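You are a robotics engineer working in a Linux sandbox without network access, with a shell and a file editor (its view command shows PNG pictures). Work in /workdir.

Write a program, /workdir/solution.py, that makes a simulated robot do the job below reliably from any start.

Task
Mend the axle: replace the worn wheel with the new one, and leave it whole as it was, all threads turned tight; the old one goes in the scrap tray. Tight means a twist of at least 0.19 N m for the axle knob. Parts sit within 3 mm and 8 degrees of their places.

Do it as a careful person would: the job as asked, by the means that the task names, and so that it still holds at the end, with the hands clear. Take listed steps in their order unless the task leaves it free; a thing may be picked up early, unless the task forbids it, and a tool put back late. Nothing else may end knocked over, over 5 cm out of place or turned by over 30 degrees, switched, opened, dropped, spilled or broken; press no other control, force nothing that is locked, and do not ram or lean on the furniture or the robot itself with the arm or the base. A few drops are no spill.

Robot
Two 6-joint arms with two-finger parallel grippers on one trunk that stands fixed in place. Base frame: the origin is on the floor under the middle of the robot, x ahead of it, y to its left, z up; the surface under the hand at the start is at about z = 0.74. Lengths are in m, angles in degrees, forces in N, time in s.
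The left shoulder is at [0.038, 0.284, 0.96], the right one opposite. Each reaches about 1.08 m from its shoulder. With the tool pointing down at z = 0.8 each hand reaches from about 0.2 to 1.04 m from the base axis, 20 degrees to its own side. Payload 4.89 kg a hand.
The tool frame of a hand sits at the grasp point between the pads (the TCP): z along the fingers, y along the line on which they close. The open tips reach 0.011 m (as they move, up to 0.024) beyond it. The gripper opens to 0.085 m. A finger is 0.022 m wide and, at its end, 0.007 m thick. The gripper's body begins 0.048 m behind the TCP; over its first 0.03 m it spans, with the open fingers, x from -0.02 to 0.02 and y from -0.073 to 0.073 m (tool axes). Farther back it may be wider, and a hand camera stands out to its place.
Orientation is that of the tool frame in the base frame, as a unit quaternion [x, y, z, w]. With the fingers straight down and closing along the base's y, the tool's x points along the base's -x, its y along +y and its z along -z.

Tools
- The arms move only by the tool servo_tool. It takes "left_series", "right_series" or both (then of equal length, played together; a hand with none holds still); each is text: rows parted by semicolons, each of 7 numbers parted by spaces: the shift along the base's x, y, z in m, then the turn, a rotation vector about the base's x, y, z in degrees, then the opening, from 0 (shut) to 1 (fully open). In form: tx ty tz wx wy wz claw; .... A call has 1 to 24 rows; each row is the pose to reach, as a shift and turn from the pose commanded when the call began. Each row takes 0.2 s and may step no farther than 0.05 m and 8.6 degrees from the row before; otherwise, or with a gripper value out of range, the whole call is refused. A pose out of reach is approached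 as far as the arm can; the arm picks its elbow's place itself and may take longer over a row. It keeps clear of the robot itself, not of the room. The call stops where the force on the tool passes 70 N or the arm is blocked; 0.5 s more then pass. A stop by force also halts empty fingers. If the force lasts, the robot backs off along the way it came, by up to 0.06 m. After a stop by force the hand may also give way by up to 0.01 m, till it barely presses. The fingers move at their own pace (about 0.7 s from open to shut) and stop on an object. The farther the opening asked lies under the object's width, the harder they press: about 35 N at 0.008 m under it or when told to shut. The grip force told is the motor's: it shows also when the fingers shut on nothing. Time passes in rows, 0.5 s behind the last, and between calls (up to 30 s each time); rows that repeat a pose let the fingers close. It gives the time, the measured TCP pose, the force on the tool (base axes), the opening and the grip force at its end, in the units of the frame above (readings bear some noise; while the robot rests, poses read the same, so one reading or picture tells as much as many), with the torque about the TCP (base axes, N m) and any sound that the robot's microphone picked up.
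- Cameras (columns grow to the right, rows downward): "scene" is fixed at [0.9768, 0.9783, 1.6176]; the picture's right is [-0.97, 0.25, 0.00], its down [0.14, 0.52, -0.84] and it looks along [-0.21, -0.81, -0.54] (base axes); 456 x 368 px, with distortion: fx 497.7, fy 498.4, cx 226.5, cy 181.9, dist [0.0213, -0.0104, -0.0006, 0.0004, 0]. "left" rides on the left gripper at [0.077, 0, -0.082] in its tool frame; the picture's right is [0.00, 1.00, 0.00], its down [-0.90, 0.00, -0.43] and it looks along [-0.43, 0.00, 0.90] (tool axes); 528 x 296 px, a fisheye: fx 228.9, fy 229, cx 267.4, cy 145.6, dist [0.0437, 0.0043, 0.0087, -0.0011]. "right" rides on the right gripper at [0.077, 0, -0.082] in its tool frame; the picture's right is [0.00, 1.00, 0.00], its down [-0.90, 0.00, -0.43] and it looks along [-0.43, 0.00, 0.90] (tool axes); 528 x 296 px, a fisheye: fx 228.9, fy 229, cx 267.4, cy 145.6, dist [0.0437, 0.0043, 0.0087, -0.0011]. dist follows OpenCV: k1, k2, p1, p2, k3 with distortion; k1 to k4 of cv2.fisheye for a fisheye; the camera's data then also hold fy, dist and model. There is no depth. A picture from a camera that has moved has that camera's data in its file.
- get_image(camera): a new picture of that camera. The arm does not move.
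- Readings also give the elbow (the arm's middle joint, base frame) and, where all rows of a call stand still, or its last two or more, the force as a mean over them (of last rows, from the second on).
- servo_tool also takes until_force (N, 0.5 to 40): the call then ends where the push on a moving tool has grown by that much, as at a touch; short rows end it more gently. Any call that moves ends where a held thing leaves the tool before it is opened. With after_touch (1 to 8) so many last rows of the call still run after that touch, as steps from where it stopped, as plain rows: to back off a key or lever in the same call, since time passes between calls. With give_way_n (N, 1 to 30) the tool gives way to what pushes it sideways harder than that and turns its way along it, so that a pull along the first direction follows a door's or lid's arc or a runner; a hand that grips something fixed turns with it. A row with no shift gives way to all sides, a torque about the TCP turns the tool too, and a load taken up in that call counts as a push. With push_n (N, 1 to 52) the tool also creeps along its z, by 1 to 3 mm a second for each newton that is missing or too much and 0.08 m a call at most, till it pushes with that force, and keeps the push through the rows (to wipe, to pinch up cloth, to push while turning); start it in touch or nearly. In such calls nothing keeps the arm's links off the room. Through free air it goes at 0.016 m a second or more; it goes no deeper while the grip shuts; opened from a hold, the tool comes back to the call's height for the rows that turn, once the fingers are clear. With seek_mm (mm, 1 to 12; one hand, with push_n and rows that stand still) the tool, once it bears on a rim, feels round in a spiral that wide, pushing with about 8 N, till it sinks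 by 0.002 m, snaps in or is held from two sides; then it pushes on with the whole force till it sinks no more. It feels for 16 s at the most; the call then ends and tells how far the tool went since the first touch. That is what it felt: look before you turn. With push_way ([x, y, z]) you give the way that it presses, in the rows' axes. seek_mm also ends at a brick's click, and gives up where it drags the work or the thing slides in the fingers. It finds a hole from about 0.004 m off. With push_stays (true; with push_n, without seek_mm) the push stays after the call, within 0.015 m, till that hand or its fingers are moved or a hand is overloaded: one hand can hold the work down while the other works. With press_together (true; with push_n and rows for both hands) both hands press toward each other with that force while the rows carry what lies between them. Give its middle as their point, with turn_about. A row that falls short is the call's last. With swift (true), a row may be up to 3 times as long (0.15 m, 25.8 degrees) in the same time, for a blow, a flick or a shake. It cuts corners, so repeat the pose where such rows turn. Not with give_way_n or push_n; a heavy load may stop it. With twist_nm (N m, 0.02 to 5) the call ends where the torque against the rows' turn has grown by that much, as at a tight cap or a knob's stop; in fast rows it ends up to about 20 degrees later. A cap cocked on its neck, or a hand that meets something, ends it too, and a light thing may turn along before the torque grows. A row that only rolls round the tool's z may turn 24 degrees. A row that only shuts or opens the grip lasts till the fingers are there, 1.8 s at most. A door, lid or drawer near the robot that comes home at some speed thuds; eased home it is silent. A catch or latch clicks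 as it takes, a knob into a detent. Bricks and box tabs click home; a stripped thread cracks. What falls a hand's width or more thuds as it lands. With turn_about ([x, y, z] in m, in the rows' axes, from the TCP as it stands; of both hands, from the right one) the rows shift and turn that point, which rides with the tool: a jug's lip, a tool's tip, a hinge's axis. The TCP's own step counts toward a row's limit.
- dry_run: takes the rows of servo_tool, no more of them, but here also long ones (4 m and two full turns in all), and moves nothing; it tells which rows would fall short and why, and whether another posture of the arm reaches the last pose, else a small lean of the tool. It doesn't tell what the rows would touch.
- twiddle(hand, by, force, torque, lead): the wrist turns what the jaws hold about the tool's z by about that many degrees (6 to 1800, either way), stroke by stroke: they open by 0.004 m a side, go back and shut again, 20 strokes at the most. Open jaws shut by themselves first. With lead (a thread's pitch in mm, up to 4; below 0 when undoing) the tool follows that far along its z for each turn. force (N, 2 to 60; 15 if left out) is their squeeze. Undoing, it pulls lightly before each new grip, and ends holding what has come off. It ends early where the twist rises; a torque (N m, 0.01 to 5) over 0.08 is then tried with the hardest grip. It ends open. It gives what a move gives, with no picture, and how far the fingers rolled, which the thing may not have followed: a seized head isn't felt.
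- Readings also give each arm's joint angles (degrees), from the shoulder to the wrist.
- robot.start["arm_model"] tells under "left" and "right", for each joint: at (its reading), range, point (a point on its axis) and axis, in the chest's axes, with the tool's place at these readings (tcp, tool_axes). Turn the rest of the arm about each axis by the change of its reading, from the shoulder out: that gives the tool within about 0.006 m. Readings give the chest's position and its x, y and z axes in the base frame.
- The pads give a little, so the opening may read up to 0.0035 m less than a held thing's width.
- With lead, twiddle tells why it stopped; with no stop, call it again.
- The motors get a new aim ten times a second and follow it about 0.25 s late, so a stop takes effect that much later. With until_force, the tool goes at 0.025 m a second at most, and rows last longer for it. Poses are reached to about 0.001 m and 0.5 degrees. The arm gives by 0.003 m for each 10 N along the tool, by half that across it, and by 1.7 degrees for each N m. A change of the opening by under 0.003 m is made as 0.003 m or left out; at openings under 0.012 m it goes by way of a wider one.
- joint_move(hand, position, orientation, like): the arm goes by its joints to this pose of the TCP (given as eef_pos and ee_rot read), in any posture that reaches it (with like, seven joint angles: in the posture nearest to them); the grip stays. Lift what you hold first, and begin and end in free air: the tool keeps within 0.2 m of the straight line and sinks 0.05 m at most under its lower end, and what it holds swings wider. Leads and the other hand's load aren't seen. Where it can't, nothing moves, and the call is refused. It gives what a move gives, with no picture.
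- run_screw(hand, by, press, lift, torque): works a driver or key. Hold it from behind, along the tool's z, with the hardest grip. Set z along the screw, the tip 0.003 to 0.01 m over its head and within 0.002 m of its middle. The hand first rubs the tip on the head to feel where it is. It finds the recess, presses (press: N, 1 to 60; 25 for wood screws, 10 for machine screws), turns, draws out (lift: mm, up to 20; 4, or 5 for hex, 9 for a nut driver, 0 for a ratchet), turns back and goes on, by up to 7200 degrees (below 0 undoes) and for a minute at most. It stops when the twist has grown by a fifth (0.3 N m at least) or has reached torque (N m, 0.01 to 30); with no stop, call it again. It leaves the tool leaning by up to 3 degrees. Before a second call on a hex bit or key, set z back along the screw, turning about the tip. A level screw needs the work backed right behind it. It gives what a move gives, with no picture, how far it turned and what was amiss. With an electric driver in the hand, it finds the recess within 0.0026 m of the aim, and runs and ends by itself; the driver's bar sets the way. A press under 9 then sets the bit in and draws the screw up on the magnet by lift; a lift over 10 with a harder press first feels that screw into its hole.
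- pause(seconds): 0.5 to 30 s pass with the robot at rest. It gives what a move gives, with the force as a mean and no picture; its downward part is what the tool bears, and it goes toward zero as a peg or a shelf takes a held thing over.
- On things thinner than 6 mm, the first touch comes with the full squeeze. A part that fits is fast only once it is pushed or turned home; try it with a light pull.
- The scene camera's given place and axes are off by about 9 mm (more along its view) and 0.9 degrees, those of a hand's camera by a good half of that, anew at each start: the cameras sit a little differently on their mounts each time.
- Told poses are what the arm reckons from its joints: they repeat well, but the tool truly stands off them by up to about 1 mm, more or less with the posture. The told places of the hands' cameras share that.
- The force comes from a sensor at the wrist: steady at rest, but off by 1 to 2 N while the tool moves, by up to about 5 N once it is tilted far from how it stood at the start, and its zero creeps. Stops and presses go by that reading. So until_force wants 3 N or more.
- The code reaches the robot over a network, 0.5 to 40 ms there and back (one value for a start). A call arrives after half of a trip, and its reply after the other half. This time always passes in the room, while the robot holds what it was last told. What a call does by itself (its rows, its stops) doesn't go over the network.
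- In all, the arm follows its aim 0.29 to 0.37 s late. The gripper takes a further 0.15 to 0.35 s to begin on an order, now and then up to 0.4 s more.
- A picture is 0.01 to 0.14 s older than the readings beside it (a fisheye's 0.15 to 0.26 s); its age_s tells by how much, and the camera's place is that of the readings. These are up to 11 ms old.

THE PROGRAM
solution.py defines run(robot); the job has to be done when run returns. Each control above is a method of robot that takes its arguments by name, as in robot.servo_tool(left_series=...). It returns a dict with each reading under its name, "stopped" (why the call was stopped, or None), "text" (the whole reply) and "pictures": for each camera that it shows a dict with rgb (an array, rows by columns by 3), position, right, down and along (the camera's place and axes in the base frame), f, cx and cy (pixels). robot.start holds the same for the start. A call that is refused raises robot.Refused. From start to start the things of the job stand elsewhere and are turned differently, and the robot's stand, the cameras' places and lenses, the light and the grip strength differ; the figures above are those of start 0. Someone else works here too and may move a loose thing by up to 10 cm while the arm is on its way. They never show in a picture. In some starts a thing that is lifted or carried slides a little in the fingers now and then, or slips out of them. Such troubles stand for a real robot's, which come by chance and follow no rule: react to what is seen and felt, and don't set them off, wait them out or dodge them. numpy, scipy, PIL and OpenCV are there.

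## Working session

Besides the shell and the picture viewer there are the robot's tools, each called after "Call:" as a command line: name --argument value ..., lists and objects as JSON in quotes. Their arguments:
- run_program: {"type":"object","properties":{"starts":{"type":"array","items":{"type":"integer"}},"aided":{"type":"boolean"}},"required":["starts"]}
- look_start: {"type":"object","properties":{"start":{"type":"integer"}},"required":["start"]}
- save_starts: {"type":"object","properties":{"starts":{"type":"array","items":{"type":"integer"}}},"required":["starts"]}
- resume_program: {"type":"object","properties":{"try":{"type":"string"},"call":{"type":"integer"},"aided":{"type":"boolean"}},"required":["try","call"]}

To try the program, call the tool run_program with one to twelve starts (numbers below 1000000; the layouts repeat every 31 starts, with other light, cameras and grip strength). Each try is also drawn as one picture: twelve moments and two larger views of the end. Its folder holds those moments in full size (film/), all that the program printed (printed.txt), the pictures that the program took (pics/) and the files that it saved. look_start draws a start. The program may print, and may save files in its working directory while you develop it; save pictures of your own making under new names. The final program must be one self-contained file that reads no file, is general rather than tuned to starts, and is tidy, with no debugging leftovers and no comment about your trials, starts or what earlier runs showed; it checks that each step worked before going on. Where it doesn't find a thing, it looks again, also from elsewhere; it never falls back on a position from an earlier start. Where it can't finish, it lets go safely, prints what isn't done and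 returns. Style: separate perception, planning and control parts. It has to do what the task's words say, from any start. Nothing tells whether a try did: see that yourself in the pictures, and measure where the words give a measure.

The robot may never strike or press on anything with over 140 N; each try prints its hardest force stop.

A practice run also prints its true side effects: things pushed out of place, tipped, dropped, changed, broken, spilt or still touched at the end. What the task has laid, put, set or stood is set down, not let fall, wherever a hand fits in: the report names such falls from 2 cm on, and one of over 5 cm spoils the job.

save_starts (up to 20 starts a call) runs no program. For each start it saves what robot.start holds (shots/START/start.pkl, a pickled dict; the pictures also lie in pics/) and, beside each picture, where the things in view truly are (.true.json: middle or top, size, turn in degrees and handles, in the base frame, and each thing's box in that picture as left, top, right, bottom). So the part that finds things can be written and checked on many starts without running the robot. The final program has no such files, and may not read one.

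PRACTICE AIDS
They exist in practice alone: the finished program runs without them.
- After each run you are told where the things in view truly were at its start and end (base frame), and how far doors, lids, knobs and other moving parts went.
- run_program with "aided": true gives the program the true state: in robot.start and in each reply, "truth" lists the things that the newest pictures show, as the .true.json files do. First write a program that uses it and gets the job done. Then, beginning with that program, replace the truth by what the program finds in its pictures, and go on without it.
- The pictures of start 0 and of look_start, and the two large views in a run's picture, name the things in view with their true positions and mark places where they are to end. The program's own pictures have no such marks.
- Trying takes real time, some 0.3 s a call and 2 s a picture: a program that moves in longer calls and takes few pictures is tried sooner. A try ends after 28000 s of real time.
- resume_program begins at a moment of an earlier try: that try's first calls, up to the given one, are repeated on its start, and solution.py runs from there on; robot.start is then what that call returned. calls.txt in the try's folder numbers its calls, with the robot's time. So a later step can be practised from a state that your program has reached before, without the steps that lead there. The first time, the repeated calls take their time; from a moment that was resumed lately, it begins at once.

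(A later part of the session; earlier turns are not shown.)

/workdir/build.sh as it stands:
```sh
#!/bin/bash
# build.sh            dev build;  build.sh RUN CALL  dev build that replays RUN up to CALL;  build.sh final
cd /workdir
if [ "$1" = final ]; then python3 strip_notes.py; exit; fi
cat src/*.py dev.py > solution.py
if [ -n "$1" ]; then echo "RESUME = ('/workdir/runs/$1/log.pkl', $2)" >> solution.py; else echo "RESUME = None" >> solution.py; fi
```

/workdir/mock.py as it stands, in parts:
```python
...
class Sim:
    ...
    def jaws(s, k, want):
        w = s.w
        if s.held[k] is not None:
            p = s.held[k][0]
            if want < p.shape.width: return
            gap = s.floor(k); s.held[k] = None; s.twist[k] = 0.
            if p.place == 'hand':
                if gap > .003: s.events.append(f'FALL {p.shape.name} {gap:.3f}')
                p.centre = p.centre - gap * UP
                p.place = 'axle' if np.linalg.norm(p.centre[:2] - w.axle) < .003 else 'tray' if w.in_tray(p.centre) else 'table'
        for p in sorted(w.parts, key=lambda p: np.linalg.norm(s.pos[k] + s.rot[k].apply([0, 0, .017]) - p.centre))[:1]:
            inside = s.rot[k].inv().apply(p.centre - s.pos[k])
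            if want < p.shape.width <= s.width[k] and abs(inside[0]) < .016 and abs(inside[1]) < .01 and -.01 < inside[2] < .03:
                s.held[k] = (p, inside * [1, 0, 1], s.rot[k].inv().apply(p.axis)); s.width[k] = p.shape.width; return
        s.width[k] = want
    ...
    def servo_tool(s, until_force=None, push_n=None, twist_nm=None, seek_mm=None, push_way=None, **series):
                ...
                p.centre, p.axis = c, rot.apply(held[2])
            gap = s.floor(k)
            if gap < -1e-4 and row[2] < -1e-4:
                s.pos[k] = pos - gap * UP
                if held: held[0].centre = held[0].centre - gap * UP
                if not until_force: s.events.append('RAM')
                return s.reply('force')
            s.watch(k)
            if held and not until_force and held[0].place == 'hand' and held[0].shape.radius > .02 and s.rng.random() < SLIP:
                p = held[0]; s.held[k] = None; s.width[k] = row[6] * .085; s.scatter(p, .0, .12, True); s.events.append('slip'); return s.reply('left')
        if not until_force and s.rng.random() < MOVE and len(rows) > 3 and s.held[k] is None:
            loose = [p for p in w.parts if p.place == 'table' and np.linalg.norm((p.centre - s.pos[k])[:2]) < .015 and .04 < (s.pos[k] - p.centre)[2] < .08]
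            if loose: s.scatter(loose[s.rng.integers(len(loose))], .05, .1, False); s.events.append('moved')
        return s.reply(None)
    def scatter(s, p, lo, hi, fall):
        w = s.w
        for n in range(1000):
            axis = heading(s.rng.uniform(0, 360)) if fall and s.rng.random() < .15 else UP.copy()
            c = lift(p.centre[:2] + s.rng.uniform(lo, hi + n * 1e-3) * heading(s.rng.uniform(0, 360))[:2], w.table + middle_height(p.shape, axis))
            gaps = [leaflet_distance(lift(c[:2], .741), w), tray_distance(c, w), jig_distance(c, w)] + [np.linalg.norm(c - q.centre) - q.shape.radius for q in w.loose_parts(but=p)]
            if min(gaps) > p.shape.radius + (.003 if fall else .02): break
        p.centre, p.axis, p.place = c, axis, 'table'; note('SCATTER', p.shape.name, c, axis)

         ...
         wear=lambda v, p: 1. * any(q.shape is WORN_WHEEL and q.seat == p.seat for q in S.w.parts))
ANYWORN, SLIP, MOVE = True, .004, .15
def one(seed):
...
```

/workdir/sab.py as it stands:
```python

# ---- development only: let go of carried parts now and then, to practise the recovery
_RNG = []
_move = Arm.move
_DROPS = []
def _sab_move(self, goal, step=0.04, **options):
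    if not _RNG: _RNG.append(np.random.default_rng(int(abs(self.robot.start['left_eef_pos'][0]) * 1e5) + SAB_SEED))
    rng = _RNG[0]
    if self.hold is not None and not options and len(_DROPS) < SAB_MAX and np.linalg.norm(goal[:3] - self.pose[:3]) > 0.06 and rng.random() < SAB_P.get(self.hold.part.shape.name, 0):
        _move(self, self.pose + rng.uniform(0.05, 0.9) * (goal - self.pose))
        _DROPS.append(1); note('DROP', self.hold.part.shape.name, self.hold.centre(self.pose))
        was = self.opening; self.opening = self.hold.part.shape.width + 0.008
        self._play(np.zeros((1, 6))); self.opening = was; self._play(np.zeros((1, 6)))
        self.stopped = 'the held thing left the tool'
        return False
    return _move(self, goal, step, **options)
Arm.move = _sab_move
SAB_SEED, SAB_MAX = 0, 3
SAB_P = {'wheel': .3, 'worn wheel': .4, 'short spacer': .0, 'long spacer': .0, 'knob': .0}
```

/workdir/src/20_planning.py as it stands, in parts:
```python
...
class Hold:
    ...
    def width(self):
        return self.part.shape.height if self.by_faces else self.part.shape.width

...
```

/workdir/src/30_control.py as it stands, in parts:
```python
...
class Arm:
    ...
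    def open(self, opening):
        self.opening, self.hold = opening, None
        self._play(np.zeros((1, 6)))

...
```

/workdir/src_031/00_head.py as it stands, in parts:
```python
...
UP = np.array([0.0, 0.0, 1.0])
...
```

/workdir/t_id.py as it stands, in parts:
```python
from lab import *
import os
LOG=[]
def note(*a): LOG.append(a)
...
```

```bash
cd /workdir; cat src/30_control.py src/32_skills.py
```

```text
# ======================================================================================
# Control
# ======================================================================================

SQUEEZE = 0.012     # how far under a part's width the jaws are told to close
TOUCH = 4.0
GUARD = 6.0
JAM = 15.0


class Arm:
    """One arm: its readings and its simple motions."""

    def __init__(self, robot, side, linkage):
        self.robot, self.side, self.linkage = robot, side, linkage
        self.mount = np.zeros(6)
        self.hold = None
        self._read(robot.start)
        self.opening = self.width

    def _read(self, reply):
        self.rotation = Rotation.from_quat(reply[f"{self.side}_ee_rot"])
        _, y, z = self.rotation.as_matrix().T
        yaw = np.degrees(np.arctan2(-y[0], y[1]))
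        pitch = np.degrees(np.arctan2(z @ heading(yaw), -z[2]))
        self.pose = self.linkage.unwound([*reply[f"{self.side}_eef_pos"], yaw, pitch])
        self.width = reply[f"{self.side}_width"]
        self.twist = reply[f"{self.side}_wrist_torque"][2]
        self.stopped = reply["stopped"]

    def _play(self, rows, **options):
        """Run rows of shift and turn; False if the robot stopped short."""
        claw = np.clip(self.opening / FULL_OPENING, 0, 1)
        series = "; ".join(" ".join(f"{value:.5f}" for value in (*row, claw)) for row in rows)
        try:
            self._read(self.robot.servo_tool(**{f"{self.side}_series": series}, **options))
        except self.robot.Refused as refusal:
            raise Mishap(f"the robot refused a move: {refusal}") from None
        return not self.stopped

    def move(self, goal, step=0.04, **options):
        """Go straight to a pose; False if the robot stopped short."""
        for _ in range(8):
            change = goal - self.pose
            count = int(max(np.linalg.norm(change[:3]) / step, np.hypot(*change[3:]) / 7.5)) + 1
            poses = self.pose + np.outer(np.arange(1, min(count, 22) + 1) / count, change)
            turns = (Rotation.from_matrix(tool_axes(poses)) * self.rotation.inv()).as_rotvec(degrees=True)
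            if not self._play(np.c_[poses[:, :3] - self.pose[:3], turns], **options):
                return False
            if count <= 22:
                break
        if np.linalg.norm(goal[:3] - self.pose[:3]) > 0.006:
            self.stopped = "it fell short"
        return not self.stopped

    def rise(self, height, force=JAM):
        """Go straight up; False if something holds the hand back."""
        steps = np.linspace(0, height, min(int(height / 0.005), 20) + 2)[1:]
        return self._play(np.outer(steps, [0, 0, 1, 0, 0, 0]), until_force=force)

    def feel(self, depth, beyond=0.008, force=TOUCH):
        """Go straight down, gently near depth, until something is touched; False if nothing is."""
        near = max(depth - 0.008, 0)
        steps = np.r_[np.linspace(0, near, min(int(near / 0.005), 10) + 2),
                      np.linspace(near, max(depth, 0) + beyond, 10)]
        return not self._play(np.outer(np.unique(steps)[1:], [0, 0, -1, 0, 0, 0]), until_force=force)

    def seek(self):
        """Press a held ring down lightly and feel round until it slips over what it bears on."""
        self._play(np.zeros((3, 6)), push_n=6, seek_mm=5, push_way=[0, 0, -1])

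    def roll(self, angle, rate=23.0, **options):
        """Turn about the vertical through the TCP; False if the robot stopped short."""
        steps = np.linspace(0, angle, int(abs(angle) / rate) + 2)
        for first in range(0, len(steps) - 1, 24):
            if not self._play(np.outer(steps[first + 1:first + 25] - steps[first], [0, 0, 0, 0, 0, 1]), **options):
                return False
        return True

    def open(self, opening):
        self.opening, self.hold = opening, None
        self._play(np.zeros((1, 6)))

    def grip(self, width):
        self.open(width - SQUEEZE)
        if not self.holds(width):
            raise Mishap(f"the jaws read {1000 * self.width:.0f} mm where a part of {1000 * width:.0f} mm should be")

    def holds(self, width):
        return self.opening < width and abs(self.width - width) < 0.004

    def check_hold(self):
        if not self.holds(self.hold.width):
            raise Mishap(f"the {self.hold.part.shape.name} has left the jaws")

    def look(self):
        """A view from the hand's camera, taken at rest."""
        self._read(self.robot.pause(seconds=0.5))
        fingers = self.linkage.balls(self.pose[None], hand_balls(self.width))[1][0, :FINGER_BALLS]
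        return View(self.robot.get_image(camera=self.side)["pictures"][self.side], self.mount, fingers)


TIGHT = 0.32        # the twist that the knob is turned to, in N m
# Where a point lies in tool axes to be looked at from near by or from well above.
CLOSE_UP = ((0.02, 0, 0.09), (0, 0, 0.15))
OVERVIEW = ((-0.02, 0, 0.2), (-0.04, 0, 0.28))


class Worker:
    """Looks and handles parts with one arm at a time; raises Mishap where a step does not work."""

    def __init__(self, robot, world, planner):
        self.robot, self.world, self.planner = robot, world, planner
        self.arms = {side: Arm(robot, side, linkage) for side, linkage in planner.linkages.items()}
        self.arm = self.arms["left"]

    # ---- getting about

    def travel(self, goal, opening=None):
        arm = self.arm
        room = self.planner.room(arm.side, max(arm.width, opening or 0), hold=arm.hold)
        route = room.route(arm.pose, arm.linkage.unwound(goal))
        if route is None:
            raise OutOfReach("there is no free way for the arm")
        arm.opening = arm.opening if opening is None else opening
        for pose in route:
            if not arm.move(pose):
                raise Mishap(f"the arm stopped on its way: {arm.stopped}")

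    def use(self, side):
        """Go on with this arm, once the other one is at home."""
        if side != self.arm.side:
            self.go_home()
            self.arm = self.arms[side]

    def go_home(self):
        if np.abs((self.arm.pose - self.arm.linkage.home) * [1, 1, 1, 0.001, 0.001]).max() > 0.01:
            self.travel(self.arm.linkage.home)

    def get_clear(self):
        """Lift the hand straight out of whatever it is among, letting go of what does not come along."""
        arm, world = self.arm, self.world
        over_axle = np.linalg.norm(arm.pose[:2] - world.axle) < 0.06
        clear = world.table + (AXLE_TIP + 0.065 if over_axle else 0.09)
        for _ in range(3):
            if arm.pose[2] > clear - 0.01 or arm.rise(clear - arm.pose[2]):
                return
            arm.open(arm.width + 0.01)

    def retire(self):
        """Set down what is held, if need be right where the hand is, and go home."""
        arm = self.arm
        with suppress(Mishap):
            if arm.hold is not None:
                self.put_aside("table")
        with suppress(Mishap):
            if arm.hold is not None:
                arm.feel(arm.pose[2] - self.world.table)
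            arm.open(min(arm.width + JAW_PLAY, FULL_OPENING))
            self.get_clear()
            self.go_home()

    # ---- looking

    def scene(self):
        return View(self.robot.get_image(camera="scene")["pictures"]["scene"])

    def look_at(self, point, insides, unlike=None):
        """A view of a point from as steeply above as there is room for, or from another side than unlike."""
        for side in self.arm.side, self.planner.other(self.arm.side):
            poses = self.planner.viewpoints(side, point, insides, (0, 30), 0.025)
            if len(poses):
                self.use(side)
                cost = np.linalg.norm((poses - self.arm.pose) * [1, 1, 1, 0.0005, 0.002], axis=1)
                cost += np.linalg.norm(poses[:, :3] - point, axis=1)
                if unlike is None:
                    cost += 0.01 * poses[:, 4]
                else:
                    sights = unit(poses[:, :3] + tool_axes(poses) @ CAMERA - point)
                    cost += 2 * sights @ unit(unlike.position - point)
                self.travel(poses[cost.argmin()], FULL_OPENING)
                return self.arm.look()
        raise OutOfReach("no hand has room to look there")

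    def lookouts(self, near):
        """Views of the table, taken one by one, from around a point and then from ever farther off."""
        points = lift(grid(np.linspace(0.4, 1.0, 4), np.linspace(-0.36, 0.36, 4)), self.world.table + 0.1)
        points = [lift(near[:2], self.world.table + 0.1), *sorted(points, key=lambda p: np.linalg.norm(p - near))]
        for number, point in enumerate(points):
            with suppress(OutOfReach):
                view = self.look_at(point, OVERVIEW)
                yield view
                if number < 3:
                    yield self.look_at(point, OVERVIEW, unlike=view)
            if number == 0:
                yield self.scene()

    def calibrate(self, side, part):
        """Find the true mount of a hand's camera from views all round a part; gives them and the part's centre."""
        poses = self.planner.calibration_poses(side, part.centre + part.shape.height / 2 * UP, 6)
        self.use(side)
        arm, views = self.arm, []
        for pose in poses[::1 if arm.pose[3] < np.mean(poses, 0)[3] else -1]:
            self.travel(pose, FULL_OPENING)
            views.append(arm.look())
        mount, centre, miss = calibrate(views, part)
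        note("calibrated", arm.side, mount * 1000, centre, miss * 1000)
        if miss > 0.002:
            raise Mishap(f"the views of the {part.shape.name} do not agree")
        arm.mount = mount
        for view in views:
            view.remount(mount)
        return views, centre

    def inspect(self, part, guess):
        """Look closely for a loose part at guess, and note how it lies if it is there."""
        world = self.world
        first = self.look_at(guess, CLOSE_UP)
        centre, _, score = find_any_way_up(first, part.shape, guess, 0.024, world)
        note("inspect", part.shape.name, guess, centre, score)
        if score < 0.7 * SURE:
            return False
        found = identify([first, self.look_at(centre, CLOSE_UP, unlike=first)], part, centre, world)
        if found is not None:
            part.centre, part.axis = found
            part.place = "tray" if world.in_tray(part.centre) else "table"
        return found is not None

    def feels_seated(self, part):
        """Whether the jaws find a part on its seat on the axle."""
        felt = False
        seated = replace(part, place="axle", centre=self.world.seated_centre(part), axis=UP)
        for move in self.planner.grips(seated, -0.002)[:1]:
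            with suppress(Mishap):
                self.grasp(move)
                felt = True
            self.arm.open(part.shape.width + JAW_PLAY)
            self.get_clear()
        note("felt", felt)
        return felt

    def fell_on_axle(self, part):
        """Whether a part that left the jaws over the axle has slid down to its seat."""
        world = self.world
        return (np.linalg.norm(part.centre[:2] - world.axle) < 0.15 and part.centre[2] > world.table + 0.07
                and all(other.seat < part.seat for other in world.parts if other.place == "axle")
                and self.feels_seated(part))

    def search(self, part):
        """Find a part that is not where it was thought to be, and note which of its neighbours are gone too."""
        world = self.world
        for _ in range(2):
            if self.fell_on_axle(part):
                part.centre, part.axis, part.place = world.seated_centre(part), UP, "axle"
                return
            tried = []
            for number, view in enumerate(self.lookouts(part.centre)):
                for other in gone_parts(view, world) if number == 0 else ():
                    note("gone", other.shape.name, other.centre)
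                    other.place = "lost"
                for centre in find_strays(view, world, part)[:2]:
                    note("stray", centre)
                    if all(np.linalg.norm(centre - spot) > 0.02 for spot in tried):
                        tried.append(centre)
                        with suppress(OutOfReach):
                            if self.inspect(part, centre):
                                return
            for other in world.loose_parts():
                if other.shape.colour == "grey":    # the part may have knocked a light spacer off and taken its place
                    other.place = "lost"
        raise GiveUp(f"the {part.shape.name} is nowhere to be seen")

    # ---- handling

    def grasp(self, move):
        """Come down on a part, looking first whether a loose one is still there, and grip it."""
        part, planner = move.hold.part, self.planner
        self.use(move.side)
        arm, shape = self.arm, part.shape
        over = planner.rise(part.place, part.centre, shape) * UP
        self.travel(shifted(move.pose, over), clear_opening(move.hold.width, part.place))
        if part.place != "axle":
            found = find_again(arm.look(), part)
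            if found is None:
                raise Mishap(f"the {shape.name} is not where it was")
            part.centre, part.axis = found
            move = planner.grip(arm.side, part, move.hold.pitch, -0.004, move.pose[3:4], move.hold.by_faces)
            if move is None:
                raise Mishap(f"there is no room to grip the {shape.name}")
        if not arm.move(shifted(move.pose, over)) or not arm.move(move.pose, step=0.007, until_force=GUARD):
            planner.blocked.append(move.pose)
            raise Mishap(f"the hand met something on its way to the {shape.name}: {arm.stopped}")
        arm.grip(move.hold.width)
        arm.hold = replace(move.hold, middle=(part.centre - arm.pose[:3]) @ tool_axes(arm.pose) * [1, 0, 1])

    def take(self, move):
        """Grip a part and lift it clear of its place."""
        part = move.hold.part
        self.grasp(move)
        rise = self.planner.rise(part.place, part.centre, part.shape)
        part.place = "hand"
        if not self.arm.rise(rise) or not self.arm.holds(move.hold.width):
            raise Mishap(f"the {part.shape.name} did not come up: {self.arm.stopped}")

    def follow_slide(self, view):
        """See whether the held part has slid in the jaws, and reckon with that from here on."""
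        arm, hold = self.arm, self.arm.hold
        arm.check_hold()
        slide = find_slide(view, hold.part.shape, hold.centre(arm.pose), hold.axis(arm.pose))
        note("slide", hold.part.shape.name, slide * 1000)
        if abs(slide) > 0.0027:
            hold.middle = hold.middle + slide * UP @ tool_axes(arm.pose)

    def hover(self, place, spot):
        """Bring the held part over its place; gives the pose at which it will come to rest."""
        arm = self.arm
        pose = self.planner.release(arm.side, arm.hold, place, spot)
        if pose is None:
            raise Mishap(f"there is no room to put the {arm.hold.part.shape.name} down")
        self.travel(shifted(pose, self.planner.rise(place, arm.hold.centre(pose), arm.hold.part.shape) * UP))
        return pose

    def put(self, place, spot=None):
        """Set the held part down on the axle, in the tray or at a spot of the table."""
        arm, hold, part = self.arm, self.arm.hold, self.arm.hold.part
        self.hover(place, spot)
        view = arm.look()
        self.follow_slide(view)
        if place == "tray":
            self.follow_tray(view)
        pose = self.hover(place, spot)
        above, centre = arm.pose[2], hold.centre(pose)
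        if place == "axle":
            self.thread_on(pose)
        elif not self.set_down(pose):
            if spot is not None:
                self.planner.strike_spot(spot)
            raise Mishap(f"the {part.shape.name} did not come to rest where it should")
        note("put", part.shape.name, place, (arm.pose - pose)[:3] * 1000)
        part.centre, part.axis, part.place = centre, hold.axis(pose), place
        arm.open(clear_opening(hold.width, place))
        if not arm.rise(above - arm.pose[2]):
            raise Mishap(f"the hand caught on something as it left the {part.shape.name}")
        if place == "axle" and not (shows_seated(arm.look(), self.world, part) or self.feels_seated(part)):
            part.place = "lost"
            raise Mishap(f"the {part.shape.name} has not stayed on the axle")

    def put_aside(self, goal):
        move = self.planner.move_aside([Move(self.arm.side, self.arm.pose, self.arm.hold)], goal)
        if move is None:
            raise Mishap("there is no free spot on the table")
        self.put("table", move.spot)

    def follow_tray(self, view):
        """Place the tray anew from over it, going after it if it has been moved."""
        for _ in range(4):
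            tray = find_tray([view], self.world)
            tray = find_tray([self.scene()], self.world) if tray is None else tray
            note("tray", self.world.tray, tray)
            if tray is None:
                break
            moved = np.linalg.norm(tray[:2] - self.world.tray[:2])
            self.world.tray = tray
            if moved < 0.012:
                return
            self.hover("tray", None)
            view = self.arm.look()
        raise Mishap("the tray is not where it was")

    def is_down(self, pose):
        """Whether the held part, or else the fingertips under it, are as low as the part would be at pose."""
        arm, hold = self.arm, self.arm.hold
        arm.check_hold()
        shape, over = hold.part.shape, arm.pose[2] - pose[2]
        ground = hold.centre(pose)[2] - hold.resting_height
        tips = arm.pose[2] - fingertip_drop(hold.width, arm.pose[4])
        if abs(over) < 0.0025 or -0.002 < tips - ground < TIP_GAP + 0.0015:
            return True
        if abs(over) > SLIDE:
            return False
        slide = find_slide(arm.look(), shape, hold.centre(arm.pose), hold.axis(arm.pose))
        note("down?", over * 1000, slide * 1000)
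        return abs(over + slide) < 0.003

    def set_down(self, pose):
        """Lower the held part until it bears; False if that is not on the ground, where the hand is at pose."""
        return self.arm.feel(self.arm.pose[2] - pose[2], beyond=SLIDE) and self.is_down(pose)

    def thread_on(self, pose):
        """Bring the held part down over the axle's tip and on to its seat, where the hand is at pose."""
        arm, shape = self.arm, self.arm.hold.part.shape
        over_tip = arm.hold.centre(arm.pose)[2] - shape.height / 2 - self.world.on_axle(AXLE_TIP)[2]
        arm.move(np.r_[pose[:2], arm.pose[2] - over_tip + 0.012, pose[3:]], step=0.007, until_force=TOUCH)
        touched = arm.feel(0.012, beyond=0.004)
        for _ in range(3):
            if not touched:
                arm.feel(arm.pose[2] - pose[2], beyond=SLIDE, force=GUARD)
            note("thread", (arm.pose - pose)[:3] * 1000, touched)
            if self.is_down(pose):
                return
            arm.seek()
            note("seek", (arm.pose - pose)[:3] * 1000, arm.stopped)
            touched = False
        raise Mishap(f"the {shape.name} does not go down to its seat")

    # ---- the knob

    def stroke(self):
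        """The yaws between which the arm at work can turn the knob."""
        ends = self.planner.stroke(self.arm.side)
        if np.ptp(ends) < 35:
            raise OutOfReach("there is no room to turn the knob")
        return ends

    def knob_top(self):
        """The height of the knob's top, felt with the shut fingers."""
        arm = self.arm
        poses = poses_around(self.world.on_axle(KNOB_TOP), tip_reach(0) * UP, np.clip(arm.pose[3], *self.stroke()), 0)
        self.travel(shifted(poses[0], 0.035 * UP), 0.0)
        arm.open(0.0)
        if not arm.feel(0.035, beyond=0.015):
            raise Mishap("the knob is not to be felt")
        top = arm.pose[2] - tip_reach(0)
        note("knob top", top)
        arm.rise(0.045)
        return top

    def grip_knob(self, knob, start):
        """Grip the knob at the start (0) or the end (1) of the longest free roll; gives that roll's angle."""
        arm = self.arm
        pose = poses_around(knob.centre, good_grip(KNOB, 0), arm.pose[3], 0)[0]
        ends = self.stroke()
        if np.linalg.norm(arm.pose[:3] - pose[:3]) < 0.01:
            arm.open(KNOB.width + JAW_PLAY)
            arm.roll(ends[start] - arm.pose[3])
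        else:
            self.travel(np.r_[pose[:3] + HOVER * UP, ends[start], 0], KNOB.width + JAW_PLAY)
        if not arm.move(np.r_[pose[:3], ends[start], 0], step=0.007, until_force=GUARD):
            raise Mishap(f"the hand met something on its way to the knob: {arm.stopped}")
        arm.grip(KNOB.width)
        return ends[1] - ends[0]

    def unscrew(self, knob):
        """Turn the knob off its thread and leave it lying on the axle's tip."""
        arm, free = self.arm, self.world.seated_centre(knob)[2]
        turned = 0
        while turned < 2 * 360 * THREAD_LENGTH / THREAD_LEAD:
            angle = self.grip_knob(knob, 0)
            if not arm.roll(angle):
                raise Mishap(f"the knob does not turn: {arm.stopped}")
            turned += angle
            knob.centre[2] = min(knob.centre[2] + THREAD_LEAD * angle / 360, free)
            note("unscrew", turned, arm.pose, arm.twist, arm.width)
            if knob.centre[2] >= free and arm.rise(0.004, GUARD):
                arm.feel(0.004)
                arm.open(KNOB.width + JAW_PLAY)
                return self.get_clear()
        raise Mishap("the knob does not come off its thread")

    def screw_down(self, knob):
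        """Turn the knob down its thread until it begins to bear."""
        arm, home = self.arm, self.world.seated_centre(knob)[2] - THREAD_LENGTH
        turned = snags = 0
        while turned < 2 * 360 * THREAD_LENGTH / THREAD_LEAD and snags < 3:
            angle = self.grip_knob(knob, 1)
            end = knob.centre[2] - THREAD_LEAD * angle / 360
            yaw = arm.pose[3]
            bears = not arm.roll(-angle, 23.0 if end > home + 0.001 else 8.0, push_n=5, twist_nm=0.12)
            turned, snags = turned + yaw - arm.pose[3], snags + bears
            knob.centre[2] = max(knob.centre[2] - THREAD_LEAD * (yaw - arm.pose[3]) / 360, home)
            note("screw", turned, arm.pose, arm.twist, arm.stopped)
            if bears and knob.centre[2] < home + 0.002:
                return
        raise Mishap("the knob does not take the thread")

    def tighten(self, knob):
        """Turn the knob on in small steps until the wrist reads the twist wanted."""
        arm = self.arm
        self.grip_knob(knob, 1)
        arm.open(KNOB.width + JAW_PLAY)
        slack = arm.twist
        arm.grip(KNOB.width)
        for _ in range(20):
            arm.roll(-np.clip((TIGHT - (arm.twist - slack)) / 0.04, 2, 4), 2.0)
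            note("tighten", arm.pose[3], arm.twist, slack)
            if arm.twist - slack >= TIGHT:
                arm.open(KNOB.width + JAW_PLAY)
                return self.get_clear()
        raise Mishap("the knob does not get tight")
```

```bash
cd /workdir; cat src/40_task.py; (timeout 500 python3 mock.py 0 12 > m0.txt 2>&1 & timeout 500 python3 mock.py 12 24 > m1.txt 2>&1; wait); cut -c1-260 m0.txt m1.txt
```

```text
# ======================================================================================
# The task
# ======================================================================================

ATTEMPTS = 10


class Job:
    """The steps of the job in their order, each tried again where it does not work."""

    def __init__(self, robot):
        self.robot, self.world = robot, World()
        self.planner = Planner(self.world, robot.start)
        self.worker = Worker(robot, self.world, self.planner)
        self.views = [View(picture) for picture in robot.start["pictures"].values()]
        self.close_views = []   # those that the cameras were calibrated on
        self.knob = self.worn = self.new = None
        self.failures = 0   # of the present step

    def steps(self):
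        return (("finding the axle", self.find_axle), ("measuring the axle", self.measure_axle),
                ("finding the wheels and the tray", self.find_things), ("undoing the knob", self.undo_knob),
                ("taking the axle apart", self.take_apart), ("scrapping the worn wheel", self.scrap),
                ("putting the axle together", self.put_together), ("tightening the knob", self.do_up_knob),
                ("checking the tray", self.check_tray))

    def find_axle(self):
        """Place the axle and the leaflet roughly, looking from high over the table until both show."""
        world, arms = self.world, self.worker.arms.values()
        for arm in arms:
            arm.move(arm.linkage.home)
        for arm, x, yaw in ((None, 0, 0), *product(arms, (0.55, 0.75), (0, 150))):
            if arm is not None:
                home = arm.linkage.home
                arm.move(np.array([x, 0.3 * home[1], home[2] + 0.03, -yaw * np.sign(home[1]), 0]))
                self.views.append(arm.look())
                arm.move(home)
            world.axle = find_axle(self.views, world.table)
            world.leaflet = None if world.axle is None else find_leaflet(self.views, world)
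            if world.leaflet is not None:
                break
        if world.axle is None:
            raise GiveUp("the axle is nowhere to be seen")
        world.jig, world.tray = find_jig(self.views, world), find_tray(self.views, world)
        world.parts = [Part(shape, seat, "axle", world.on_axle(seat + shape.height / 2)) for shape, seat in STACK]
        self.knob = world.parts[-1]
        self.planner.choose_main_arm()

    def place_axle(self, xy):
        self.world.axle = xy.copy()
        for part in self.world.parts:
            part.centre = self.world.on_axle(part.seat + part.shape.height / 2)

    def measure_axle(self):
        """Feel the height of the knob, then calibrate the cameras on it and so place the axle exactly."""
        world, worker, knob = self.world, self.worker, self.knob
        worker.use(self.planner.sides[0])
        first = worker.look_at(knob.centre, OVERVIEW)
        views = [first, worker.look_at(knob.centre, OVERVIEW, unlike=first)]
        fits = [find_near([view], KNOB, knob.centre, UP, 0.045) for view in views]
        note("knob", fits)
        if min(fit[2] for fit in fits) < 0.7 * SURE:
            raise Mishap("the knob does not show from above")
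        self.place_axle(np.mean([fit[0][:2] for fit in fits], 0))
        world.leaflet = find_leaflet(self.views + views, world)
        self.planner.choose_main_arm()
        main, second = self.planner.sides
        worker.use(main)
        world.table = worker.knob_top() - KNOB_TOP
        self.place_axle(world.axle)
        self.close_views, centre = worker.calibrate(main, knob)
        self.place_axle(centre[:2])
        self.views += views
        world.leaflet = find_leaflet(self.views + self.close_views, world)
        with suppress(OutOfReach):
            self.close_views += worker.calibrate(second, knob)[0]

    def find_things(self):
        """Map the table from the views so far, looking from elsewhere for what they do not show."""
        world, views = self.world, self.views + self.close_views
        world.leaflet = find_leaflet(views, world)
        world.jig = find_jig(self.close_views, world)
        lookouts = self.worker.lookouts(world.on_axle(0))
        while (tray := find_tray(views, world)) is None:
            views.append(next(lookouts, None))
            if views[-1] is None:
                raise GiveUp("the tray is nowhere to be seen")
        world.tray = tray
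        self.planner.spots = bare_table(views, world)
        wears = {part: wear(self.close_views, part) for part in world.parts if part.shape is WHEEL}
        self.worn = max(wears, key=wears.get)
        self.worn.shape = WORN_WHEEL
        self.new = Part(WHEEL, self.worn.seat, "lost", world.on_axle(0))
        note("things", world.leaflet, world.tray, world.jig, list(wears.values()))
        world.parts.append(self.new)
        likely = (centre for view in views[::-1] for centre in find_strays(view, world, self.new, 1.3 * SURE))
        spot = next(likely, None)
        with suppress(OutOfReach):
            if spot is not None and self.worker.inspect(self.new, spot):
                return
        self.worker.search(self.new)

    def undo_knob(self):
        """Unscrew the knob; after a failure, first feel whether it is on the axle and how high."""
        worker, knob = self.worker, self.knob
        worker.use(self.planner.sides[0])
        if self.failures:
            knob.centre = lift(self.world.axle, worker.knob_top() - KNOB.height / 2)
        if knob.centre[2] < self.world.on_axle(KNOB_TOP - KNOB.height / 2 - 0.002)[2]:
            knob.place = "lost"
        else:
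            worker.unscrew(knob)

    def over_worn(self):
        return [part for part in self.world.parts if part.seat > self.worn.seat]

    def take_apart(self):
        for part in self.over_worn()[::-1]:
            self.bring(part, "table")

    def scrap(self):
        self.bring(self.worn, "tray")

    def put_together(self):
        for part in self.new, *self.over_worn():
            self.bring(part, "axle")

    def do_up_knob(self):
        """Screw the knob down and tight; after a failure, first take it off and put it on anew."""
        worker, knob = self.worker, self.knob
        if self.failures:
            self.undo_knob()
            self.bring(knob, "table")
            self.bring(knob, "axle")
        worker.use(self.planner.sides[0])
        worker.screw_down(knob)
        worker.tighten(knob)
        if abs(worker.knob_top() - self.world.on_axle(KNOB_TOP)[2]) > 0.002:
            raise Mishap("the knob is not as far down as it was")

    def check_tray(self):
        """See that the worn wheel is in the tray, and put it back if it is not."""
        world, worn = self.world, self.worn
        view = self.worker.look_at(worn.centre, OVERVIEW)
        tray = find_tray([view], world)
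        world.tray = world.tray if tray is None else tray
        centre, _, score = find_near([view], worn.shape, worn.centre, worn.axis, 0.03)
        note("in tray?", tray, centre, score)
        if score < SURE or not world.in_tray(centre):
            worn.place = "lost"
            self.bring(worn, "tray")

    def bring(self, part, goal):
        """Set a part down on the axle, in the tray or on the table, by way of the table where need be."""
        for _ in range(ATTEMPTS):
            if part.place == goal:
                return
            try:
                self.advance(part, goal)
            except Mishap as mishap:
                print(f"Trying again: {mishap}")
                self.recover(part)
        if part.place != goal:
            raise GiveUp(f"the {part.shape.name} could not be put in its place")

    def advance(self, part, goal):
        """Do the next thing that brings a part nearer to its goal."""
        worker = self.worker
        if part.place == "hand":
            return worker.put_aside(goal)
        while lost := [other for other in (part, *self.world.parts) if other.place == "lost"]:
            worker.search(max(lost, key=lambda other: other.shape.radius))
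        if part.place == goal:
            return None
        move = self.planner.next_move(part, goal)
        note("move", part.shape.name, move.side, move.pose, move.hold.pitch, move.place, move.spot)
        worker.take(move)
        return worker.put(move.place, move.spot)

    def recover(self, part):
        """Get the hand clear after a mishap; a part that is neither held nor on the axle must be looked for."""
        arm = self.worker.arm
        if arm.hold is not None:
            part.centre = arm.hold.centre(arm.pose)
        if arm.hold is None or not arm.holds(arm.hold.width):
            arm.open(max(arm.width, part.shape.width + 0.01))
        self.worker.get_clear()
        if arm.hold is None and part.place != "axle":
            part.place = "lost"

    def attempt(self, step):
        self.failures = 0
        while self.failures < 3:
            try:
                return step()
            except Mishap as mishap:
                print(f"Trying again: {mishap}")
                self.failures += 1
                self.worker.arm.open(FULL_OPENING)
                self.worker.get_clear()
        raise GiveUp("it failed three times")


def run(robot):
    job = Job(robot)
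    steps = job.steps()
    outcome = "The axle is mended and the worn wheel is in the scrap tray."
    for number, (name, step) in enumerate(steps):
        try:
            note("STEP", name)
            job.attempt(step)
        except Exception as reason:     # whatever ends the job, the hands still have to let go safely
            outcome = f"Stopped at {name}: {reason}. Not done: {', '.join(name for name, _ in steps[number:])}."
            break
    if job.world.parts:
        job.worker.retire()
    print(outcome)


0 ok 409 14s moved moved moved
1 ok 191 3s
2 ok 324 8s slip moved
3 ok 371 9s
4 ok 335 9s moved
5 ok 285 7s slip moved moved
6 ok 320 7s moved
7 ok 335 7s moved moved
8 ok 194 4s
9 ok 318 8s moved
10 ok 334 8s moved moved
11 ok 325 8s moved
12 ok 197 4s
13 ok 324 7s moved
14 ok 313 7s
15 ok 314 8s
16 ok 320 8s moved
17 ok 322 9s slip
18 ok 312 7s
19 ok 194 4s
20 ok 309 7s
21 ok 311 7s
22 FAIL 370 11s moved moved slip moved axle [0.7  0.15] leaf [   1.014    0.132 -108.103] [ 0.081 -0.304] tray [ 0.826 -0.173 60.653] wheel [0.489 0.012] worn 0.072 {} short 0 Trying again: the jaws read 6 mm where a part of 18 mm should be Stopped at putting 
23 ok 309 8s
```

```bash
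cd /workdir; python3 - <<'E'
s=open('mock.py').read()
s=s.replace("""            if want < p.shape.width: return
""","""            if want < s.width[k]: return
""")
s=s.replace("""            if want < p.shape.width <= s.width[k] and abs(inside[0]) < .016 and abs(inside[1]) < .01 and -.01 < inside[2] < .03:
                s.held[k] = (p, inside * [1, 0, 1], s.rot[k].inv().apply(p.axis)); s.width[k] = p.shape.width; return""",
"""            wd = p.shape.height if abs(s.rot[k].inv().apply(p.axis)[1]) > .9 else p.shape.width
            if want < wd <= s.width[k] and abs(inside[0]) < .016 and abs(inside[1]) < .01 and -.01 < inside[2] < .03:
                s.held[k] = (p, inside * [1, 0, 1], s.rot[k].inv().apply(p.axis)); s.width[k] = wd
                if wd != p.shape.width: s.events.append('faces')
                return""")
s=s.replace("held[0].shape.radius > .02 and s.rng.random() < SLIP","(held[0].shape.radius > .02 or ALLSLIP) and s.rng.random() < SLIP")
s=s.replace("ANYWORN, SLIP, MOVE = True, .004, .15","import os\nANYWORN, SLIP, MOVE, ALLSLIP = True, float(os.environ.get('SLIP', .004)), .15, 'ALL' in os.environ")
s=s.replace("s.rng.random() < .15 else UP.copy()","s.rng.random() < (.15 if p.shape.radius > .02 else .7) else UP.copy()")
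open('mock.py','w').write(s)
E
python3 mock.py 22 23 | cut -c1-400
(ALL=1 SLIP=0.012 timeout 560 python3 mock.py 100 130 > m0.txt 2>&1 & ALL=1 SLIP=0.012 timeout 560 python3 mock.py 130 160 > m1.txt 2>&1; wait); cut -c1-520 m0.txt m1.txt
```

```text
22 ok 375 10s moved moved slip faces
100 ok 376 10s moved
101 ok 337 8s moved
102 ok 399 11s slip slip slip
103 ok 196 3s
104 ok 324 8s moved
105 ok 531 13s slip slip slip slip moved moved slip slip slip
106 ok 370 8s
107 FAIL 177 5s moved axle [ 0.85 -0.2 ] leaf [ 0.539 -0.383 93.612] [ 0.163 -0.322] tray [  0.707   0.067 -86.025] wheel [0.979 0.004] worn 0.15 {} short 0 Trying again: no arm has a way to move the wheel Stopped at putting the axle together: the wheel could not be put in its place. Not done: putting the axle together, tightening the knob, checking the tray.
108 ok 273 6s moved moved
109 ok 447 11s slip slip slip slip
110 ok 360 8s slip slip slip
111 ok 192 3s
112 ok 324 8s slip
113 ok 330 7s slip moved
114 ok 405 9s slip moved slip
115 ok 335 9s moved slip
116 ok 195 3s
117 ok 324 7s moved
118 ok 413 11s slip slip
119 ok 319 9s moved
120 ok 400 7s slip moved moved slip
121 ok 193 3s
122 ok 450 11s moved slip moved
123 ok 275 6s slip moved
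124 ok 398 10s slip
125 ok 310 6s
126 ok 316 9s
127 ok 366 10s slip slip slip slip
128 ok 410 11s moved slip
129 ok 314 8s
130 FAIL 453 12s slip slip faces moved moved slip axle [ 0.85 -0.2 ] leaf [ 0.471 -0.081 75.551] [-0.021 -0.397] tray [  0.91    0.007 -60.661] wheel [ 0.74  -0.023] worn 0.072 {} short 0 Trying again: no arm has a way to move the knob Stopped at putting the axle together: the knob could not be put in its place. Not done: putting the axle together, tightening the knob, checking the tray.
131 ok 323 7s moved
132 ok 309 8s
133 ok 329 8s slip
134 ok 339 8s slip slip
135 ok 342 8s slip moved
136 ok 371 9s slip slip faces slip
137 ok 278 7s slip moved
138 ok 253 6s
139 ok 345 9s slip moved
140 ok 322 8s moved
141 FAIL 268 9s slip slip axle [0.7  0.05] leaf [  1.087   0.072 -70.53 ] [-0.108 -0.372] tray [  0.781  -0.247 -65.623] wheel [ 0.817 -0.029] worn 0.072 {} short 0 Trying again: no arm has a way to move the long spacer Stopped at putting the axle together: the long spacer could not be put in its place. Not done: putting the axle together, tightening the knob, checking the tray.
142 ok 333 8s slip axle [ 0.85 -0.2 ] leaf [ 0.612 -0.289 70.214] [ 0.165 -0.194] tray [ 0.923  0.096 74.572] wheel [ 0.937 -0.07 ] worn 0.072 {'leaflet': (0.0012, 266)} short 0
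143 ok 353 8s slip moved moved
144 ok 315 7s slip
145 ok 335 9s slip
146 ok 330 6s slip moved
147 ok 194 3s
148 ok 406 10s slip slip faces axle [ 0.8 -0.1] leaf [  0.5    -0.245 100.501] [ 0.088 -0.321] tray [  0.912   0.225 -50.486] wheel [0.797 0.066] worn 0.072 {} short 0 Trying again: there is no room to grip the wheel
149 ok 380 8s moved slip slip
150 ok 196 4s
151 ok 206 4s moved
152 ok 358 8s moved slip faces
153 ok 319 8s moved
154 FAIL 321 9s slip slip axle [ 0.85 -0.15] leaf [ 0.57  -0.159 88.296] [ 0.017 -0.279] tray [  0.735   0.17  -79.172] wheel [0.834 0.075] worn 0.072 {} short 0 Trying again: no arm has a way to move the short spacer Stopped at putting the axle together: the short spacer could not be put in its place. Not done: putting the axle together, tightening the knob, checking the tray.
155 ok 364 9s moved moved slip moved
156 ok 366 8s slip moved moved moved
157 FAIL 264 8s slip slip axle [0.8 0.2] leaf [  1.206   0.139 -82.889] [-0.111 -0.395] tray [ 0.735 -0.127 65.095] wheel [ 0.926 -0.035] worn 0.072 {} short 0 Trying again: no arm has a way to move the long spacer Stopped at putting the axle together: the long spacer could not be put in its place. Not done: putting the axle together, tightening the knob, checking the tray.
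158 ok 265 5s moved
159 ok 314 8s slip
```

```bash
cd /workdir; ls runs | tail -30; for d in runs/029* runs/030*; do echo "== $d"; grep -h DROP $d/notes.txt 2>/dev/null | cut -c1-120; tail -2 $d/printed.txt | cut -c1-200; done; cat dev.py
```

```text
027_start218
027_start219
027_start240
027_start505
027_start565
027_start593
028_start218
029_start127
029_start129
029_start130
029_start132
029_start134
029_start135
030_start127
030_start132
030_start136
030_start137
030_start150
031_start220
031_start222
031_start223
031_start225
031_start227
031_start228
031_start229
031_start230
031_start243
031_start244
031_start249
031_start250
== runs/029_start127
 133   279 DROP short spacer [0.8004 0.2623 0.8133]
 165   346 DROP long spacer [0.7152 0.1431 0.9053]
The axle is mended and the worn wheel is in the scrap tray.
real 1999 s, sim 1647 s, calls 836
== runs/029_start129
 133   278 DROP short spacer [0.5995 0.0891 0.8554]
 174   360 DROP long spacer [0.6108 0.1817 0.9635]
The axle is mended and the worn wheel is in the scrap tray.
real 1228 s, sim 904 s, calls 454
== runs/029_start130
 162   323 DROP long spacer [0.7203 0.1004 0.9189]
Stopped at taking the axle apart: the long spacer is nowhere to be seen. Not done: taking the axle apart, scrapping the worn wheel, putting the axle together, tightening the knob, checking the tray.
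real 1101 s, sim 871 s, calls 431
== runs/029_start132
 134   277 DROP short spacer [0.8652 -0.1989 0.8759]
 173   357 DROP long spacer [0.8264 -0.1397 0.9638]
Stopped at taking the axle apart: the long spacer is nowhere to be seen. Not done: taking the axle apart, scrapping the worn wheel, putting the axle together, tightening the knob, checking the tray.
real 1175 s, sim 938 s, calls 473
== runs/029_start134
 161   329 DROP long spacer [0.6509 0.241 0.8949]
Stopped at taking the axle apart: the long spacer is nowhere to be seen. Not done: taking the axle apart, scrapping the worn wheel, putting the axle together, tightening the knob, checking the tray.
real 1130 s, sim 929 s, calls 475
== runs/029_start135
 134   277 DROP short spacer [0.7345 0.1701 0.9522]
 193   398 DROP long spacer [0.7492 0.1605 0.9671]
The axle is mended and the worn wheel is in the scrap tray.
real 1168 s, sim 903 s, calls 462
== runs/030_start127
 133   279 DROP short spacer [0.8001 0.2627 0.8123]
 165   347 DROP long spacer [0.7149 0.1435 0.9054]
The axle is mended and the worn wheel is in the scrap tray.
real 928 s, sim 766 s, calls 380
== runs/030_start132
 159   331 DROP long spacer [0.9232 -0.1293 0.9007]
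 221   459 DROP long spacer [0.768 0.1286 0.8142]
Stopped at putting the axle together: the long spacer could not be put in its place. Not done: putting the axle together, tightening the knob, checking the tray.
real 761 s, sim 591 s, calls 317
== runs/030_start136
 125   248 DROP wheel [0.5927 0.221 0.8959]
 152   296 DROP short spacer [0.6998 0.1592 0.9438]
Stopped at putting the axle together: the short spacer could not be put in its place. Not done: putting the axle together, tightening the knob, checking the tray.
real 1142 s, sim 946 s, calls 482
== runs/030_start137
 131   265 DROP short spacer [0.6406 0.0502 0.8866]
 157   317 DROP wheel [0.6711 0.05 0.9352]
The axle is mended and the worn wheel is in the scrap tray.
real 1068 s, sim 792 s, calls 390
== runs/030_start150
 134   274 DROP short spacer [0.6272 0.0091 0.8125]
 162   328 DROP wheel [0.6707 0.272 0.8421]
The axle is mended and the worn wheel is in the scrap tray.
real 999 s, sim 776 s, calls 404


# ---- development wrapper: records replies, and replays those of an earlier try before a resume
import pickle as _pickle, os as _os, time as _time, traceback as _traceback
np.set_printoptions(precision=4, suppress=True, linewidth=200)
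_T = [0.0, 0]
def _fmt(a):
    if isinstance(a, (float, np.floating)): return '%.4g' % a
    if isinstance(a, np.ndarray): return '[' + ' '.join('%.4g' % round(float(v), 4) for v in a.ravel()) + ']'
    if isinstance(a, (list, tuple)): return '(' + ', '.join(map(_fmt, a)) + ')'
    return str(a)[:150]
_NOTES = []
def note(*a): _NOTES.append(' '.join(['%4d %5.0f' % (_T[1], _T[0]), *map(_fmt, a)]))
_print = print
def print(*a):
    note('PRINT', *a)
    if not str(a[0]).startswith('Trying again'): _print(*a)
class _Recorder:
    def __init__(s, robot, old=None, upto=0):
        s.robot = robot; s.Refused = getattr(robot, 'Refused', ValueError); s.old = old; s.upto = upto
        s.start = old[0][2] if old else robot.start; s.log = [('start', {}, s.start)]
    def __getattr__(s, name):
        def call(**kw):
            n = len(s.log)
            if n <= s.upto:
                assert s.old[n][0] == name, ('replay differs', n, name, s.old[n][:2])
                r = s.old[n][2]
            else:
                r = getattr(s.robot, name)(**kw)
            s.log.append((name, kw, r)); _T[0] = r.get('t', _T[0]); _T[1] = n
            return r
        return call
_run = run
def run(robot):
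    old = _pickle.load(open(RESUME[0], 'rb')) if RESUME else None
    r = _Recorder(robot, old, RESUME[1] if RESUME else 0); t0 = _time.time()
    try: _run(r)
    except Exception: _traceback.print_exc(); _print(_traceback.format_exc())
    finally:
        open('notes.txt', 'w').write('\n'.join(_NOTES) + '\n')
        _pickle.dump(r.log, open('log.pkl', 'wb')); print('real %.0f s, sim %.0f s, calls %d' % (_time.time() - t0, _T[0], _T[1]))
```

```bash
cd /workdir; ./build.sh; cat sab.py >> solution.py; cat >> solution.py <<'E'
SAB_MAX = 2
SAB_P = {'wheel': .15, 'worn wheel': .2, 'short spacer': .3, 'long spacer': .4, 'knob': .1}
E
python3 -c "import ast;ast.parse(open('solution.py').read())"; grep -n "SAB_P" runs/030_start132/*.py 2>/dev/null | tail -2; ls runs/030_start132
```

```text
1995:SAB_P = {'wheel': .3, 'worn wheel': .4, 'short spacer': .0, 'long spacer': .0, 'knob': .0}
1997:SAB_P = {'wheel': .1, 'worn wheel': .1, 'short spacer': .5, 'long spacer': .5, 'knob': .0}
calls.txt
film
film.png
log.pkl
notes.txt
pics
printed.txt
solution.py
```

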